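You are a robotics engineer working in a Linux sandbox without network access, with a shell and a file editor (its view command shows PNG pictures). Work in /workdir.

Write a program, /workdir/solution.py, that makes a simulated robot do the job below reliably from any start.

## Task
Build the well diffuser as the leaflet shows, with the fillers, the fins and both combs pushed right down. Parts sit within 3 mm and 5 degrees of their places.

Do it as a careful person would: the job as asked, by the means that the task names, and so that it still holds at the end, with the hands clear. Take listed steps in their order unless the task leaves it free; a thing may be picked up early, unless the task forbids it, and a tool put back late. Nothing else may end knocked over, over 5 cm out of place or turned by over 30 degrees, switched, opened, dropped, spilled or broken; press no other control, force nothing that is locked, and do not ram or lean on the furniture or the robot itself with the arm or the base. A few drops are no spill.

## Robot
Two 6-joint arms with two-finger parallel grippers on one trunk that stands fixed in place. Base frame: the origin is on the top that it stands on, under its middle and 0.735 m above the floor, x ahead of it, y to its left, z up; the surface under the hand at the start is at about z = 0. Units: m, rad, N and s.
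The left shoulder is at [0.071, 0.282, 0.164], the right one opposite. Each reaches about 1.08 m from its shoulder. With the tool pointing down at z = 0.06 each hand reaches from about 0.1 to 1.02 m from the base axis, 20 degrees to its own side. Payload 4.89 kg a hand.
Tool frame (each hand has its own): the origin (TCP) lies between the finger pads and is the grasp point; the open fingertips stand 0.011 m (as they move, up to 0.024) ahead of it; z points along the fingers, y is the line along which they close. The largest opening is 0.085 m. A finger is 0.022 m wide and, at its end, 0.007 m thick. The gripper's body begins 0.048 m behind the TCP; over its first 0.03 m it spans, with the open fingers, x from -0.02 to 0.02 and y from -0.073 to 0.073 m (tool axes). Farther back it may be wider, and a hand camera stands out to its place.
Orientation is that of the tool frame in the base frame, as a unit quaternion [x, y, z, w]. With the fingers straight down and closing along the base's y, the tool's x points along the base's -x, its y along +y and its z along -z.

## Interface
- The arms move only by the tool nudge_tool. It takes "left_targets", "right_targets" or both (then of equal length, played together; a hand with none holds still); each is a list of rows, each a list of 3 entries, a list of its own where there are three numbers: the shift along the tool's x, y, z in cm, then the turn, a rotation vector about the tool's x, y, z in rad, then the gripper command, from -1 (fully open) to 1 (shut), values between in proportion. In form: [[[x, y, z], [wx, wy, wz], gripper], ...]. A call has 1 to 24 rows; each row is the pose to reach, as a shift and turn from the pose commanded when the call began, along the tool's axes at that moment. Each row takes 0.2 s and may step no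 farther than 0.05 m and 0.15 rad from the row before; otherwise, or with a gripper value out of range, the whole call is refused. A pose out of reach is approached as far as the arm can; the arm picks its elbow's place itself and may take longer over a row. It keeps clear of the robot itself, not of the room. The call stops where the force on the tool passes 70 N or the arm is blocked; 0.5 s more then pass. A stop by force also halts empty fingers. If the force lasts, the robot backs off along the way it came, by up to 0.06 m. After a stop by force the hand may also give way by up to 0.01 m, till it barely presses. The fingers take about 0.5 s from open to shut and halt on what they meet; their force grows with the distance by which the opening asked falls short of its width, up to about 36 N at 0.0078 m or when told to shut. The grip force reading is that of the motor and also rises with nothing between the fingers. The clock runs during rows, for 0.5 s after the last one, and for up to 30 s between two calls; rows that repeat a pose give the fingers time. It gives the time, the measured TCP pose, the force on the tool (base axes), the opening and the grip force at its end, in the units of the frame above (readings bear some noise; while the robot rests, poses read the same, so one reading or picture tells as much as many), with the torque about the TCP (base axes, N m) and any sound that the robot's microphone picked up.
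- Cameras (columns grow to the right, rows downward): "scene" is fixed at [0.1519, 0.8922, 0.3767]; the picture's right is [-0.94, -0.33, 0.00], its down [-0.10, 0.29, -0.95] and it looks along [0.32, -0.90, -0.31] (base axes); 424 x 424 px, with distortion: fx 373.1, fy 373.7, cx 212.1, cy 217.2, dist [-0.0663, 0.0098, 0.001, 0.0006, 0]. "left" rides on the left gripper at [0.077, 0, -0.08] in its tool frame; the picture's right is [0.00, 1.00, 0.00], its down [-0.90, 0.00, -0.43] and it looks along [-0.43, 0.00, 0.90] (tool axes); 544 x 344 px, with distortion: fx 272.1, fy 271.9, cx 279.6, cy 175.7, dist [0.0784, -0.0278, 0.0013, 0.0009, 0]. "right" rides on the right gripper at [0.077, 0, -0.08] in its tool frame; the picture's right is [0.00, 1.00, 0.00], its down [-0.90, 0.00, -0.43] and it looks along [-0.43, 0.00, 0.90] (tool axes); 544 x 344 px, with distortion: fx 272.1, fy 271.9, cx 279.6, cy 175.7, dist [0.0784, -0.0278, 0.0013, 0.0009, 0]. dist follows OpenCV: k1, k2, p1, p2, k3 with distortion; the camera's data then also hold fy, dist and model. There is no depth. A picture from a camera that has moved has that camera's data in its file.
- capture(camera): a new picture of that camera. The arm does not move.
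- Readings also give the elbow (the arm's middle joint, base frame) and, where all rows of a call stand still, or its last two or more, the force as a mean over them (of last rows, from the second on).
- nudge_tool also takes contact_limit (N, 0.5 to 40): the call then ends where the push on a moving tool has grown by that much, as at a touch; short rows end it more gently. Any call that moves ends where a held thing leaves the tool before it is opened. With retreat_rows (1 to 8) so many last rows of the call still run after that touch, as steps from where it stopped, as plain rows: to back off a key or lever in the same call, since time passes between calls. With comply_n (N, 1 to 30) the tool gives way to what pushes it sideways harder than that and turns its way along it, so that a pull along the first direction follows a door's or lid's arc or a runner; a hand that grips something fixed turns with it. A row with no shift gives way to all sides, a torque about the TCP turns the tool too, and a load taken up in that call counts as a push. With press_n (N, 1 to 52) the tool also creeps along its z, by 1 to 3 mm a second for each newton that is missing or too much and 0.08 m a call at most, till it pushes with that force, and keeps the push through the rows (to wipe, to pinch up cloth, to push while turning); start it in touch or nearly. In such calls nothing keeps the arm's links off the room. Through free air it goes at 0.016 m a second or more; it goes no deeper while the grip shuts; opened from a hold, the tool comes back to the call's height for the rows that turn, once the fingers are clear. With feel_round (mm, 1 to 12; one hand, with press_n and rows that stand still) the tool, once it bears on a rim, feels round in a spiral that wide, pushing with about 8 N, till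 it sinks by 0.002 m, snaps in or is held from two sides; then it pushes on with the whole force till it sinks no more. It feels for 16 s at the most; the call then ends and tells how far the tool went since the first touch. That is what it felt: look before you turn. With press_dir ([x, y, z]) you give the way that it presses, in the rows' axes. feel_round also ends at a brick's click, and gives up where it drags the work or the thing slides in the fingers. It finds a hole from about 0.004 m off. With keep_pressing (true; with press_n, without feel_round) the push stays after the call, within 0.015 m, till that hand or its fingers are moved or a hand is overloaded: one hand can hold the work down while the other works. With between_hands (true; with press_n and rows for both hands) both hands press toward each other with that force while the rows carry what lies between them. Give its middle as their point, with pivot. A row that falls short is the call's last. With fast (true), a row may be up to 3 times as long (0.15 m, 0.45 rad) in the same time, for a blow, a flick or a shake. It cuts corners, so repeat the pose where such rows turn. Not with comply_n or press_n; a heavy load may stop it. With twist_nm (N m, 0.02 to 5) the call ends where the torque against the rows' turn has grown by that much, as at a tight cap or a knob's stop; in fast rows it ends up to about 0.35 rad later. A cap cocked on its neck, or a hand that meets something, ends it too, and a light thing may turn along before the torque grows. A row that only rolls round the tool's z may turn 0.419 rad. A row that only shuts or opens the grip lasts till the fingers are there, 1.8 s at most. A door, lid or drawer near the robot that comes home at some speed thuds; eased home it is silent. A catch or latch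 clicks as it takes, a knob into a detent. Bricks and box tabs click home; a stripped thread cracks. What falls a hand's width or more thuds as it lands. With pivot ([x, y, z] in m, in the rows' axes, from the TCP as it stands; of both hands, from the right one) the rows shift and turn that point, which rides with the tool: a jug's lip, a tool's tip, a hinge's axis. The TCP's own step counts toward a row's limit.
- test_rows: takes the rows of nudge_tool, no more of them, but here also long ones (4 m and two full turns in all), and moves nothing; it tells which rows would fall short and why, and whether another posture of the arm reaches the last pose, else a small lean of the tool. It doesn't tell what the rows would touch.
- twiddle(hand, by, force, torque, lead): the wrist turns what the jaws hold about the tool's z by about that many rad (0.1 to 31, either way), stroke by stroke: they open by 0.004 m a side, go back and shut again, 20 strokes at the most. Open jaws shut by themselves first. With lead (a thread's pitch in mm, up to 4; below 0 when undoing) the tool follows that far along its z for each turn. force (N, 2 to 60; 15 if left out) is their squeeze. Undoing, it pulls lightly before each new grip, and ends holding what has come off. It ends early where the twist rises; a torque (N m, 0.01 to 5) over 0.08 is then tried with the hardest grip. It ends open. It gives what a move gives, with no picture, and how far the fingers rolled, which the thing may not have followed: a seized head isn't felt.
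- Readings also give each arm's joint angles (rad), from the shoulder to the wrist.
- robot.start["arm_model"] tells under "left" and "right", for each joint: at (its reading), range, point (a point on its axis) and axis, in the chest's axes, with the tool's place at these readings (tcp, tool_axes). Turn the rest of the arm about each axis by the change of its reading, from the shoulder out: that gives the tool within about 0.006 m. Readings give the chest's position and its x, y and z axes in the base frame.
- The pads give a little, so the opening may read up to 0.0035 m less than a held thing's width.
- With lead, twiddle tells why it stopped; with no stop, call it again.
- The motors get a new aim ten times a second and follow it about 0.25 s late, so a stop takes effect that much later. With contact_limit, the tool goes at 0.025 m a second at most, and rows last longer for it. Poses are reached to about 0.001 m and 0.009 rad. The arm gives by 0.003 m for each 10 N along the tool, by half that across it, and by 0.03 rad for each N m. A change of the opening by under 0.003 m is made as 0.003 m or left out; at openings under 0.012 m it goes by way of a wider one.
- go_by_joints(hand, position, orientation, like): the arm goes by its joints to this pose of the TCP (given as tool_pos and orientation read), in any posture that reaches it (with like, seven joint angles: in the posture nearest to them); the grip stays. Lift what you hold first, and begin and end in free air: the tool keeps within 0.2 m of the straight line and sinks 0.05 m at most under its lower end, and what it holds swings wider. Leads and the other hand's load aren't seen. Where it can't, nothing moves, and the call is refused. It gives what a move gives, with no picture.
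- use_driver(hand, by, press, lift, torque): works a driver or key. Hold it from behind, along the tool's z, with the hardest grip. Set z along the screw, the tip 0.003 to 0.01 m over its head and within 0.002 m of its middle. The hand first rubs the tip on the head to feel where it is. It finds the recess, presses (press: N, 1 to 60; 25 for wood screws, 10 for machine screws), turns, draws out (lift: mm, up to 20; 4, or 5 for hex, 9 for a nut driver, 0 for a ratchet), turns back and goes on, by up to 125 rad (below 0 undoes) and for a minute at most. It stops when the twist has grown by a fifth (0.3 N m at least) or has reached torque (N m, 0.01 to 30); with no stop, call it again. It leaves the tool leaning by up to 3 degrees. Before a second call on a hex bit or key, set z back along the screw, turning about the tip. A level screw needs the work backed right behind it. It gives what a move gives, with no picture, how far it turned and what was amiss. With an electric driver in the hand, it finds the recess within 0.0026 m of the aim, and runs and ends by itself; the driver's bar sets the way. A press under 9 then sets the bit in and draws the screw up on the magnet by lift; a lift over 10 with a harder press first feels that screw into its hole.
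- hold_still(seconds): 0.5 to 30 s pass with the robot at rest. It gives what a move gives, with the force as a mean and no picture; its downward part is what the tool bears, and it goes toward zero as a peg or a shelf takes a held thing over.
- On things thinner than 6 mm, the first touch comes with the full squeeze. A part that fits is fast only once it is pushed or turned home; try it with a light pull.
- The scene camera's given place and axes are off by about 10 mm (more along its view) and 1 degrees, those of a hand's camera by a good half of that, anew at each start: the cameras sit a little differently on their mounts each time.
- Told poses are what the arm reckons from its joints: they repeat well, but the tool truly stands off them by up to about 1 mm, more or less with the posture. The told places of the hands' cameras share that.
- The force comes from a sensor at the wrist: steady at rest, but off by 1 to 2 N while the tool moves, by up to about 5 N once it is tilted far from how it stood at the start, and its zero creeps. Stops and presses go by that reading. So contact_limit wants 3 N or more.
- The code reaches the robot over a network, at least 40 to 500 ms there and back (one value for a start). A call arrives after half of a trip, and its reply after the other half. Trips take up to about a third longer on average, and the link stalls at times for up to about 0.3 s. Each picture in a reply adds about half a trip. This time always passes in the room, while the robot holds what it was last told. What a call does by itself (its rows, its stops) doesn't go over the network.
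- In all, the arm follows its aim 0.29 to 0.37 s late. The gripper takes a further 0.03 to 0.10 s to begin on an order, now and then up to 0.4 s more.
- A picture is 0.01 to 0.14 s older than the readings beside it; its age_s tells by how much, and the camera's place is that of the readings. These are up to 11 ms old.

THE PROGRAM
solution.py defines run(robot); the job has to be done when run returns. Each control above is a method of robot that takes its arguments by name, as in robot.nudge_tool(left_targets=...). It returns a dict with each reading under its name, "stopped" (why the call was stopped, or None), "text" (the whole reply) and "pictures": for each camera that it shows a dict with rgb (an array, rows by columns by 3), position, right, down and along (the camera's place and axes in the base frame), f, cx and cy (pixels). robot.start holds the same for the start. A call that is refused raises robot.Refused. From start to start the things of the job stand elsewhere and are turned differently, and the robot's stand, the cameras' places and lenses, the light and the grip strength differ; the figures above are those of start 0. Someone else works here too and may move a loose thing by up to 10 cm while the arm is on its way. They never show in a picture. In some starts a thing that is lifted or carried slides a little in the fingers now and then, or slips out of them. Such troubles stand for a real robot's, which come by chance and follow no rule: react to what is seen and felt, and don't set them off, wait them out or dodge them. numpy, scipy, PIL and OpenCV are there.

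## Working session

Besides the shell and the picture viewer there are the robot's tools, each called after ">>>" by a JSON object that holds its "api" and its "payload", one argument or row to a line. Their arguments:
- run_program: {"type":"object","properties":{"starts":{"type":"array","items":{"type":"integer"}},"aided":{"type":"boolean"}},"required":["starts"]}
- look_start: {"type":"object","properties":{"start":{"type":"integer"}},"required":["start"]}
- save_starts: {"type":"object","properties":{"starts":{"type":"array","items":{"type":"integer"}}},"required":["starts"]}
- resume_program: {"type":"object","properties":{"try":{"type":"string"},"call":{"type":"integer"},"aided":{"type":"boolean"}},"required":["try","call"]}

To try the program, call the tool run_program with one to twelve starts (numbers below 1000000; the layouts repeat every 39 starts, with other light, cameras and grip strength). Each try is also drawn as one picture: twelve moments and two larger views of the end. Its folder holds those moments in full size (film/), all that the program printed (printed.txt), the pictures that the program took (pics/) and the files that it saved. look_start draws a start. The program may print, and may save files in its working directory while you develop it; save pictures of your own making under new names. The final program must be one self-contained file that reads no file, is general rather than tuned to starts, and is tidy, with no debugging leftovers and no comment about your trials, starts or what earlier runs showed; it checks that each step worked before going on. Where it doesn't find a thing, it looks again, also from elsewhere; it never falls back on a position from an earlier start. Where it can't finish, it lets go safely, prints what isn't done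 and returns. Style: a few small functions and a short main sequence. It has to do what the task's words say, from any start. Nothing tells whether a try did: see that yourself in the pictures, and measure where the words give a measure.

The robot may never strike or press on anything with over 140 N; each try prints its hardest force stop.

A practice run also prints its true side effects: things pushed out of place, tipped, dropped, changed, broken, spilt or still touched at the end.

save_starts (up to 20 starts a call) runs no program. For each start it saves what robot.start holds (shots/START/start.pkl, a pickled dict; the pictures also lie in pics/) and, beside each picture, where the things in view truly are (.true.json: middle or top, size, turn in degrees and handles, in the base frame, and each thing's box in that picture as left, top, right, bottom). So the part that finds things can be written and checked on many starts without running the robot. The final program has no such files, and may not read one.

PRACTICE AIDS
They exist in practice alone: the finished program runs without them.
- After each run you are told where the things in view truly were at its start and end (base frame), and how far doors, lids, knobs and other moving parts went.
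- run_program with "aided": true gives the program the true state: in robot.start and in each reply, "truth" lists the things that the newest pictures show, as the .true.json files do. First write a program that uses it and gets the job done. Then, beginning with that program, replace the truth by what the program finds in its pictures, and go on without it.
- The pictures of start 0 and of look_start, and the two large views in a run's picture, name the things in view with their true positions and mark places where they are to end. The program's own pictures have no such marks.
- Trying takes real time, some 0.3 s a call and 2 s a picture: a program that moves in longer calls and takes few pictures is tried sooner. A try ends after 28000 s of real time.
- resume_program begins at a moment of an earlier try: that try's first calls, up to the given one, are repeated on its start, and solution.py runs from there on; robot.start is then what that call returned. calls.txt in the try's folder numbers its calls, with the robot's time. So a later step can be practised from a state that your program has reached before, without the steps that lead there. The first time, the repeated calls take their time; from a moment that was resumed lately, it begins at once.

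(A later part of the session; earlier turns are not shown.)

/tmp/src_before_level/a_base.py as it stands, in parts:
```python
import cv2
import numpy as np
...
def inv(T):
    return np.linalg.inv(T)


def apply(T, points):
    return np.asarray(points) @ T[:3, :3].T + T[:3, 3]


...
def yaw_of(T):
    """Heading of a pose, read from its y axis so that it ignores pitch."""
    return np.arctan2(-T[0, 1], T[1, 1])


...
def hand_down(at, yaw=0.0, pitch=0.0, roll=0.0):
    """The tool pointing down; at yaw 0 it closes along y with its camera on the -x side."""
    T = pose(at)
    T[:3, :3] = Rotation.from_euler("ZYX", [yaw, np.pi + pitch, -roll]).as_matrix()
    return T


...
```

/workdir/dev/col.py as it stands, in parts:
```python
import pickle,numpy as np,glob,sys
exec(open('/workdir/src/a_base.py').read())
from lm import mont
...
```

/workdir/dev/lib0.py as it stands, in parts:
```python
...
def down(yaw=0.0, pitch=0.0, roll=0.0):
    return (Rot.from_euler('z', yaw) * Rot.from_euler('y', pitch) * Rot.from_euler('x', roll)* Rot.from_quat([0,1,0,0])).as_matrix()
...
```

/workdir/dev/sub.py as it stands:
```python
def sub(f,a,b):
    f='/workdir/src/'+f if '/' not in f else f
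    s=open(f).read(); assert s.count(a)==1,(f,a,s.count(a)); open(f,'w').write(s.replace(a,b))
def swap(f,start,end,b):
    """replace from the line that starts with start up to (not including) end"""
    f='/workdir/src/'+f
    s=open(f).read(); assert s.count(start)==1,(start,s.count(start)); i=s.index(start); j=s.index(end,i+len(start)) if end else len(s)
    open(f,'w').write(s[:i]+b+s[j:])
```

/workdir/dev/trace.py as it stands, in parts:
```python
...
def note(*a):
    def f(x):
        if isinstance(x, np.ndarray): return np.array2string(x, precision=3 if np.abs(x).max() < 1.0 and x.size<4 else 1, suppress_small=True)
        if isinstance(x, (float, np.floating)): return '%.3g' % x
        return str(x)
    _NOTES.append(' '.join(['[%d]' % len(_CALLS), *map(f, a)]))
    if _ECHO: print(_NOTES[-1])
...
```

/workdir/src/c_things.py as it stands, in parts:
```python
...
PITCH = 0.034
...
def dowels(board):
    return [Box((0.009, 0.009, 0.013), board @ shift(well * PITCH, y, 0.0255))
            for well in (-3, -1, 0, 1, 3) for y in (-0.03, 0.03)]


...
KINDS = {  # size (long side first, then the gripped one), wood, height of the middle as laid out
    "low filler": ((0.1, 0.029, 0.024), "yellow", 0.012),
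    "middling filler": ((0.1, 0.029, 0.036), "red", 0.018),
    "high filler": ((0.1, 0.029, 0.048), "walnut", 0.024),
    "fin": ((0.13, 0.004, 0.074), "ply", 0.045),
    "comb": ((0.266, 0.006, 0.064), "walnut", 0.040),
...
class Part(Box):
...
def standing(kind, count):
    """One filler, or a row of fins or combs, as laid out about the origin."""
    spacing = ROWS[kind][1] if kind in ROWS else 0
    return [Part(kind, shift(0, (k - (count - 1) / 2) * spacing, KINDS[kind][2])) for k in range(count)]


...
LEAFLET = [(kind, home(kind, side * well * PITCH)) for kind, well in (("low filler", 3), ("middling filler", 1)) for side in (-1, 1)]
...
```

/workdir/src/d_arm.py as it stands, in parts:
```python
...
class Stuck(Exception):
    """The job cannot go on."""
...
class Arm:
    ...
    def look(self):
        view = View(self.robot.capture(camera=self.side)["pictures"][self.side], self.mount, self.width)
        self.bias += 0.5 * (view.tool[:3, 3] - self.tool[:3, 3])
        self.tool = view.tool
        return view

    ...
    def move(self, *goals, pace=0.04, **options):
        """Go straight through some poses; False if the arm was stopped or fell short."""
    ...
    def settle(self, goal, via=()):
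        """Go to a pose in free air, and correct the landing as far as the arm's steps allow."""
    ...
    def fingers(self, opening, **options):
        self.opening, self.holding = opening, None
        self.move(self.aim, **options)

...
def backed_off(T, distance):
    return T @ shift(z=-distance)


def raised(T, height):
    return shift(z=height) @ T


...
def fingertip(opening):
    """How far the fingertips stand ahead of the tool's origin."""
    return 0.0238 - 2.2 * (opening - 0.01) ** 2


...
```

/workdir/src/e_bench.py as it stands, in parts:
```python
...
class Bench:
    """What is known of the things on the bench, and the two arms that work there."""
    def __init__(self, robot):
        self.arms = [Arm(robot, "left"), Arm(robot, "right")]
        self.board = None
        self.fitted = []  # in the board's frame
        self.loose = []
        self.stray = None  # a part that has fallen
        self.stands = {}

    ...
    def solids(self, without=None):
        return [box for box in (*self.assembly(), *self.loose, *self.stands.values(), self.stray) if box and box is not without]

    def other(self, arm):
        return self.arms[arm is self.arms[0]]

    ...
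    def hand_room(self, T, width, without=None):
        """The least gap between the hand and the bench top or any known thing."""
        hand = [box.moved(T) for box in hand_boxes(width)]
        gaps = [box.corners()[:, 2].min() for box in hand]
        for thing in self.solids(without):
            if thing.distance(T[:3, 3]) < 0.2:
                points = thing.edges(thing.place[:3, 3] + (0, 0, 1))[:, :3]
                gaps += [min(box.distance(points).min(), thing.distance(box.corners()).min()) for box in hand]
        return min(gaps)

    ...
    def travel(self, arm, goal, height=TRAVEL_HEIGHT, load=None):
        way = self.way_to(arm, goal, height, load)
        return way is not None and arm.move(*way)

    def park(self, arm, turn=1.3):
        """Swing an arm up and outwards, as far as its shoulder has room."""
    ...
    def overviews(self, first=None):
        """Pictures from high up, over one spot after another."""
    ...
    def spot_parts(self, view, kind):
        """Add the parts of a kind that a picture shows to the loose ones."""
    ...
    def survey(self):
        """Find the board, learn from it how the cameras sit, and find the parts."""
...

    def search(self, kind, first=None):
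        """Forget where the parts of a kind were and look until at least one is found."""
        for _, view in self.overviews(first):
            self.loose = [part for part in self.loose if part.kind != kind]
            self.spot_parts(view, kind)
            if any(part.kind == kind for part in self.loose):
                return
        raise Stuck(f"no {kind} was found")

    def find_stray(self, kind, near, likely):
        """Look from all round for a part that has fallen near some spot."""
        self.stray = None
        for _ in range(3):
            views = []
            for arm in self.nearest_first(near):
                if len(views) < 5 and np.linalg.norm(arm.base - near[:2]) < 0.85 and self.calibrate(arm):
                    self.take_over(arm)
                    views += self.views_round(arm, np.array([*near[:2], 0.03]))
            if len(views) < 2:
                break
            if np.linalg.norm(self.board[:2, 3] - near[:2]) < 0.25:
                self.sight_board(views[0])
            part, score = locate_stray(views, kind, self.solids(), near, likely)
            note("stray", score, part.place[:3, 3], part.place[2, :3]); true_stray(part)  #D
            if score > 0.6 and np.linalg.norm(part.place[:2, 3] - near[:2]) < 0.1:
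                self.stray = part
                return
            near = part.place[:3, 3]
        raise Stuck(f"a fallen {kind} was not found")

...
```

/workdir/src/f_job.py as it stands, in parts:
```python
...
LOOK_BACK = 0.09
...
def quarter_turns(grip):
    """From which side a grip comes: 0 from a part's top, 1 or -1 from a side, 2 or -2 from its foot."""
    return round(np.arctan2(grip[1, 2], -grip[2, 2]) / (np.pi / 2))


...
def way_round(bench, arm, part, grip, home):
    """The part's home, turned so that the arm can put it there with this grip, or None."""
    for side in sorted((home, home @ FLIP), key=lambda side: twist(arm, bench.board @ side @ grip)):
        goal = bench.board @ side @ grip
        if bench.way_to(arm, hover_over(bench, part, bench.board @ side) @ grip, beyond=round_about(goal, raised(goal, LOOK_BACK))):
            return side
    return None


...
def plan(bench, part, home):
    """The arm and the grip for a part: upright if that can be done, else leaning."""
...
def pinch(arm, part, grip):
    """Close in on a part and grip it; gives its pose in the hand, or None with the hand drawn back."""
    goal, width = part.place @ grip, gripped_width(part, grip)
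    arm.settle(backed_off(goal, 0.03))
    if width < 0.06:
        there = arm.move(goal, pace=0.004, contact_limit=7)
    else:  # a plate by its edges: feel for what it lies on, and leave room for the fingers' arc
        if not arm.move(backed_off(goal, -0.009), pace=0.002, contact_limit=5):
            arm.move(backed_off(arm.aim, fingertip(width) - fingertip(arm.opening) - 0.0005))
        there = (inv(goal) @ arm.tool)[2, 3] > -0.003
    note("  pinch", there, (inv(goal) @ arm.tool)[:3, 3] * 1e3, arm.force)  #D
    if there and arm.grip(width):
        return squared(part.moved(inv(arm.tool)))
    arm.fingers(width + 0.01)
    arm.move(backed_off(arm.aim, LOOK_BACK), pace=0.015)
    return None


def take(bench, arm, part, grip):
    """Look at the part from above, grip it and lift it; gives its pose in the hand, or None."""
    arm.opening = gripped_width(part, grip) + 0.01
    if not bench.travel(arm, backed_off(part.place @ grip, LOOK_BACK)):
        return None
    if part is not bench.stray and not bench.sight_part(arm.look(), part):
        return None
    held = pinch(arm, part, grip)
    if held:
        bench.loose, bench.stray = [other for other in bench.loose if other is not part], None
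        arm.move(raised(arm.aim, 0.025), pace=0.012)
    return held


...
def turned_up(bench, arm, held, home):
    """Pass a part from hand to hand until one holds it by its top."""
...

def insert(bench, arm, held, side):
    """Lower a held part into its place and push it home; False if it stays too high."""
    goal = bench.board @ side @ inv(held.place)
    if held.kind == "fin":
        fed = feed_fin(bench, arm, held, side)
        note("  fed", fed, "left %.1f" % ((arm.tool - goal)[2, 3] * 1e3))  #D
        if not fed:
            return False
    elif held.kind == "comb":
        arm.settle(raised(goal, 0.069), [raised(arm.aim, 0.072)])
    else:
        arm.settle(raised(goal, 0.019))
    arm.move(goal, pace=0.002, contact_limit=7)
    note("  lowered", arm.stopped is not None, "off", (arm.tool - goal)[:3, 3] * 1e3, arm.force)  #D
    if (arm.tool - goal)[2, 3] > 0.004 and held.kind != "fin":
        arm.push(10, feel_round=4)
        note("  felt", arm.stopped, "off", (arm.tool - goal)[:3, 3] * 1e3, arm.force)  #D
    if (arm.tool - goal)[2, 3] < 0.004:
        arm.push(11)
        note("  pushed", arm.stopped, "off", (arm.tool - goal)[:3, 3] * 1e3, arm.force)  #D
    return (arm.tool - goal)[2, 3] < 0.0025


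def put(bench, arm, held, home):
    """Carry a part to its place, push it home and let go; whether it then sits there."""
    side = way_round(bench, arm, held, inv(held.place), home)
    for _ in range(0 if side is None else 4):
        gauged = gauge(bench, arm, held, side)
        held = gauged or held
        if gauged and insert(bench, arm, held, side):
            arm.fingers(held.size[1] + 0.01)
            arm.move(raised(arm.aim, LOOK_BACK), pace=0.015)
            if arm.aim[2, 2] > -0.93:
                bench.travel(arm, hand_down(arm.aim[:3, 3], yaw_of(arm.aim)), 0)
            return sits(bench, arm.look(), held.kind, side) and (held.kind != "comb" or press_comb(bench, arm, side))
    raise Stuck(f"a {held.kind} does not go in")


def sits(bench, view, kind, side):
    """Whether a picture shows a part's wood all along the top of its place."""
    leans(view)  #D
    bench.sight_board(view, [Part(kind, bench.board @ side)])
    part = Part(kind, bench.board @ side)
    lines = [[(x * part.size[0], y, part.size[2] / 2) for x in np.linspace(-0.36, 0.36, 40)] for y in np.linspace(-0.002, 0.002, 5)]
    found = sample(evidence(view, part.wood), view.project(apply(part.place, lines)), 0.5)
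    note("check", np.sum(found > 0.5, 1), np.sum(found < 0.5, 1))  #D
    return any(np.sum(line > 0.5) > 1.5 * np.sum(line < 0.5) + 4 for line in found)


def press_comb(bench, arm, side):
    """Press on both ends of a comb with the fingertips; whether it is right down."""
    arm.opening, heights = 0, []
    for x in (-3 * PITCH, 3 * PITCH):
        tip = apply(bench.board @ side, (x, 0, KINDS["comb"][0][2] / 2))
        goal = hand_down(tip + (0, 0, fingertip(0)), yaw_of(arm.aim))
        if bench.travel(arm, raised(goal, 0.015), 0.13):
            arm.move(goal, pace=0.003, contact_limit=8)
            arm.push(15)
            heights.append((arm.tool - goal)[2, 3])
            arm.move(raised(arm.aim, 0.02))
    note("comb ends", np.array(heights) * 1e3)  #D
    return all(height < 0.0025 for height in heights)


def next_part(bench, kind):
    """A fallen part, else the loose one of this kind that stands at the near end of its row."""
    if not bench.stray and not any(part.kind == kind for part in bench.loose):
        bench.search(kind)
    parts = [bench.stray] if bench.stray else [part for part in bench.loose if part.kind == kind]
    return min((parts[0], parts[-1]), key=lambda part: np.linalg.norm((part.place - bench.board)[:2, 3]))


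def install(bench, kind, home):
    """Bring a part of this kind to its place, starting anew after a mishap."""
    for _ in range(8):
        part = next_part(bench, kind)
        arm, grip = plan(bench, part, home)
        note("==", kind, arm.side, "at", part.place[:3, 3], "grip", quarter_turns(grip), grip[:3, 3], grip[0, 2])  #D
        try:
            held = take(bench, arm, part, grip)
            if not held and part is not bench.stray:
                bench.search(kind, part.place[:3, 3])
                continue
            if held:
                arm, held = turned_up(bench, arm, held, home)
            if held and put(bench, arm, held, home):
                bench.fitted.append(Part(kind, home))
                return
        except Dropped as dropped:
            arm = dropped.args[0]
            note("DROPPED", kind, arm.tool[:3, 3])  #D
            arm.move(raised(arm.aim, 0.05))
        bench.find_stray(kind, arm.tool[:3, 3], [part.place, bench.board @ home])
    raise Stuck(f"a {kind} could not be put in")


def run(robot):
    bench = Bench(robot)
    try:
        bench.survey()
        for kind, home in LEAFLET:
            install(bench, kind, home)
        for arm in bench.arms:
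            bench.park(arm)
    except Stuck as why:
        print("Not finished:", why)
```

View /workdir/dev/m.png

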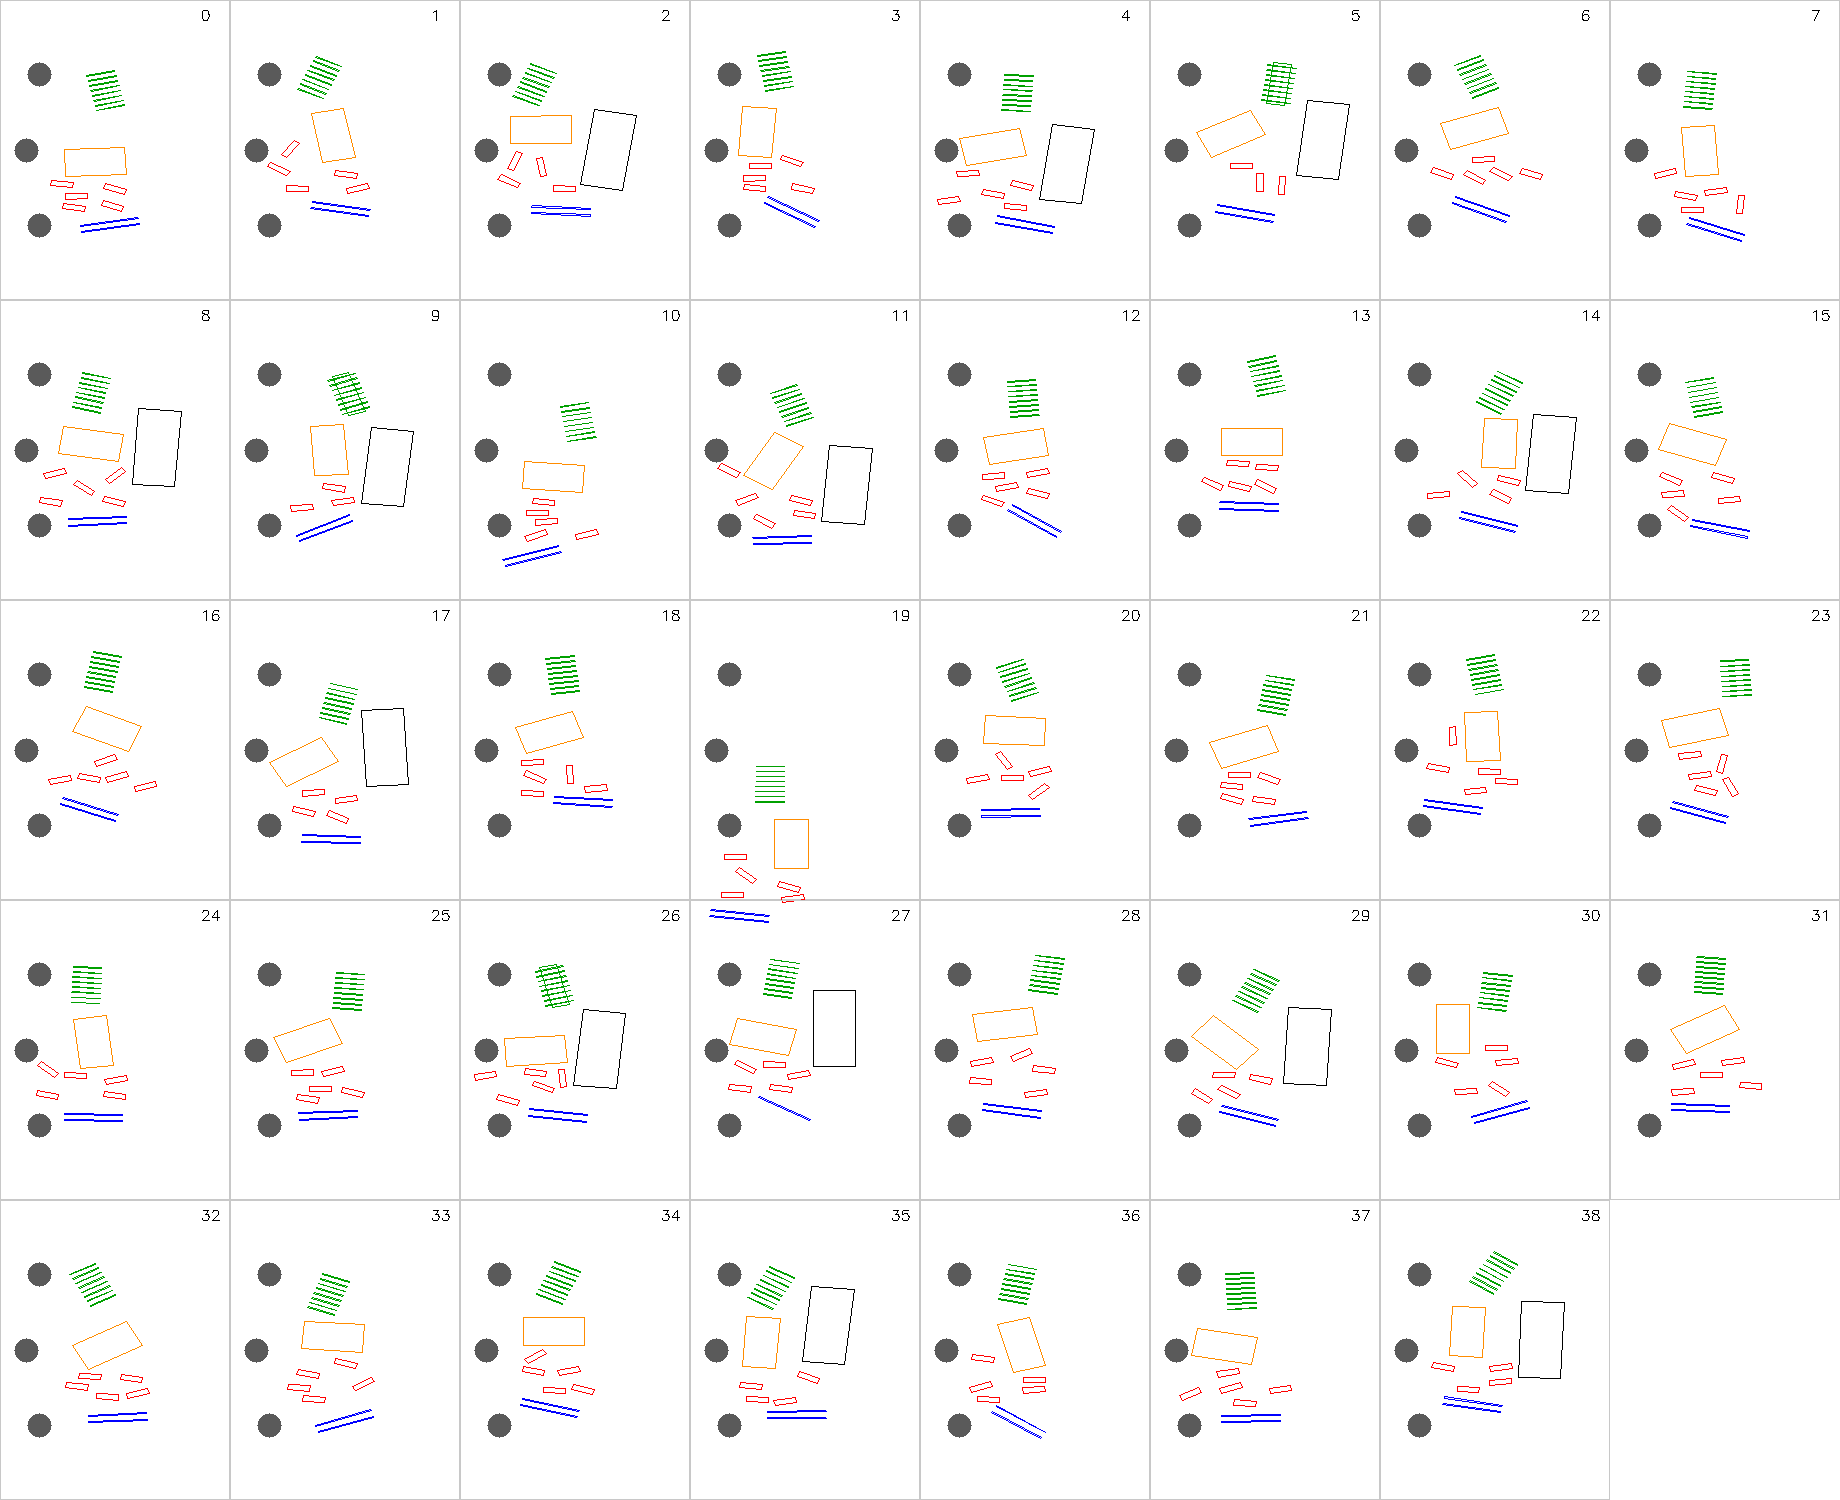

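```bash
cd /workdir/dev; cat > e1.py <<'E'
from sub import *
swap('f_job.py','    arm.settle(backed_off(goal, 0.03))','    note("  pinch"','''    edgewise = width > 0.06  # then the fingers feel for what the plate lies on
    arm.settle(backed_off(goal, 0.03))
    if not arm.move(backed_off(goal, -0.009 * edgewise), pace=0.002 if edgewise else 0.004, contact_limit=5 if edgewise else 7):
        arm.move(backed_off(arm.aim, max(fingertip(width) - fingertip(arm.opening) - 0.0005, 0.0005)))
    there = (inv(goal) @ arm.tool)[2, 3] > -0.0045
''')
swap('f_job.py','def insert(','    goal = bench','''def insert(bench, arm, held, side):
    """Lower a held part into its place and push it home; gives how far it stays too high."""
''')
sub('f_job.py','''        if not fed:
            return False''','''        if not fed:
            return np.inf''')
sub('f_job.py','''    return (arm.tool - goal)[2, 3] < 0.0025


def put''','''    return (arm.tool - goal)[2, 3]


def put''')
swap('f_job.py','        if gauged and insert(','def sits(','''        left = insert(bench, arm, held, side) if gauged else np.inf
        if left < (0.0025 if held.thin else 0.008):
            arm.fingers(held.size[1] + 0.01)
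            arm.move(raised(arm.aim, LOOK_BACK), pace=0.015)
            if arm.aim[2, 2] > -0.93:
                bench.travel(arm, hand_down(arm.aim[:3, 3], yaw_of(arm.aim)), 0)
            sure = left < 0.0025 and held.kind != "comb"
            return sits(bench, arm.look(), held.kind, side) and (sure or press_down(bench, arm, held.kind, side))
    raise Stuck(f"a {held.kind} does not go in")


''')
swap('f_job.py','def press_comb(','        goal = hand_down','''def press_down(bench, arm, kind, side):
    """Press with the fingertips on a filler's middle or on both ends of a comb; whether it is right down."""
    arm.opening, heights = 0, []
    for x in (-3 * PITCH, 3 * PITCH) if kind == "comb" else (0,):
        tip = apply(bench.board @ side, (x, 0, KINDS[kind][0][2] / 2))
''')
sub('f_job.py','note("comb ends"','note("pressed down"')
swap('f_job.py','def install(',None,'''def install(bench, kind, home):
    """Bring a part of this kind to its place, starting anew after a mishap."""
    misses = 0
    for _ in range(10):
        part = next_part(bench, kind)
        arm, grip = plan(bench, part, home)
        note("==", kind, arm.side, "at", part.place[:3, 3], "grip", quarter_turns(grip), grip[:3, 3], grip[0, 2])  #D
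        try:
            held = take(bench, arm, part, grip)
            misses = 0 if held else misses + 1
            if held:
                arm, held = turned_up(bench, arm, held, home)
                if put(bench, arm, held, home):
                    bench.fitted.append(Part(kind, home))
                    return
            elif part is not bench.stray and misses < 3 and bench.search(kind, part.place[:3, 3]):
                continue
        except Dropped as dropped:
            arm = dropped.args[0]
            note("DROPPED", kind, arm.tool[:3, 3])  #D
            arm.move(raised(arm.aim, 0.05))
        bench.remove(part)
        bench.find_stray(kind, (part.place if misses else arm.tool)[:3, 3], [part.place, bench.board @ home])
    raise Stuck(f"a {kind} could not be put in")


def withdraw(bench, arm):
    """Lower what a hand still holds until it rests, let go, and take the hand away."""
    with suppress(Dropped):
        if arm.holding:
            arm.move(raised(arm.aim, -arm.aim[2, 3]), pace=0.005, contact_limit=5)
            arm.fingers(arm.width + 0.01)
            arm.move(raised(arm.aim, LOOK_BACK), pace=0.015)
    with suppress(Stuck):
        bench.park(arm)


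def run(robot):
    bench = Bench(robot)
    try:
        bench.survey()
        for kind, home in LEAFLET:
            install(bench, kind, home)
    except Stuck as why:
        print(f"Not finished: {why}. Still to go in:", ", ".join(kind for kind, _ in LEAFLET[len(bench.fitted):]))
    for arm in bench.arms:
        withdraw(bench, arm)
''')
sub('f_job.py','''    if not bench.stray and not any(part.kind == kind for part in bench.loose):
        bench.search(kind)
''','''    if not (bench.stray or any(part.kind == kind for part in bench.loose) or bench.search(kind)):
        raise Stuck(f"no {kind} was found")
''')
sub('f_job.py','''        bench.loose, bench.stray = [other for other in bench.loose if other is not part], None
''','''        bench.remove(part)
''')
sub('e_bench.py','''    def other(self, arm):''','''    def remove(self, part):
        self.loose, self.stray = [other for other in self.loose if other is not part], None

    def other(self, arm):''')
swap('e_bench.py','    def search(','    def find_stray','''    def search(self, kind, first=None):
        """Look anew for the loose parts of a kind; False, with nothing changed, if none is seen standing."""
        before = self.loose
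        for _, view in self.overviews(first):
            self.loose = [part for part in before if part.kind != kind]
            self.spot_parts(view, kind)
            if any(part.kind == kind for part in self.loose):
                return True
            self.loose = before
        return False

''')
sub('e_bench.py','''        self.stray = None
        for _ in range(3):''','''        for _ in range(3):''')
sub('e_bench.py','''        for thing in self.solids(without):
            if thing.distance''','''        for thing in self.solids(without) + dowels(self.board):
            if thing.distance''')
sub('a_base.py','import cv2','from contextlib import suppress\n\nimport cv2')
E
python3 e1.py && ./build.sh; grep -n "press_comb\|find_stray" ../src/*.py *.py | head -20
```

```text
1525 solution.py
../src/e_bench.py:201:    def find_stray(self, kind, near, likely):
../src/f_job.py:341:        bench.find_stray(kind, (part.place if misses else arm.tool)[:3, 3], [part.place, bench.board @ home])
e1.py:33:swap('f_job.py','def press_comb(','        goal = hand_down','''def press_down(bench, arm, kind, side):
e1.py:62:        bench.find_stray(kind, (part.place if misses else arm.tool)[:3, 3], [part.place, bench.board @ home])
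e1.py:100:swap('e_bench.py','    def search(','    def find_stray','''    def search(self, kind, first=None):
```

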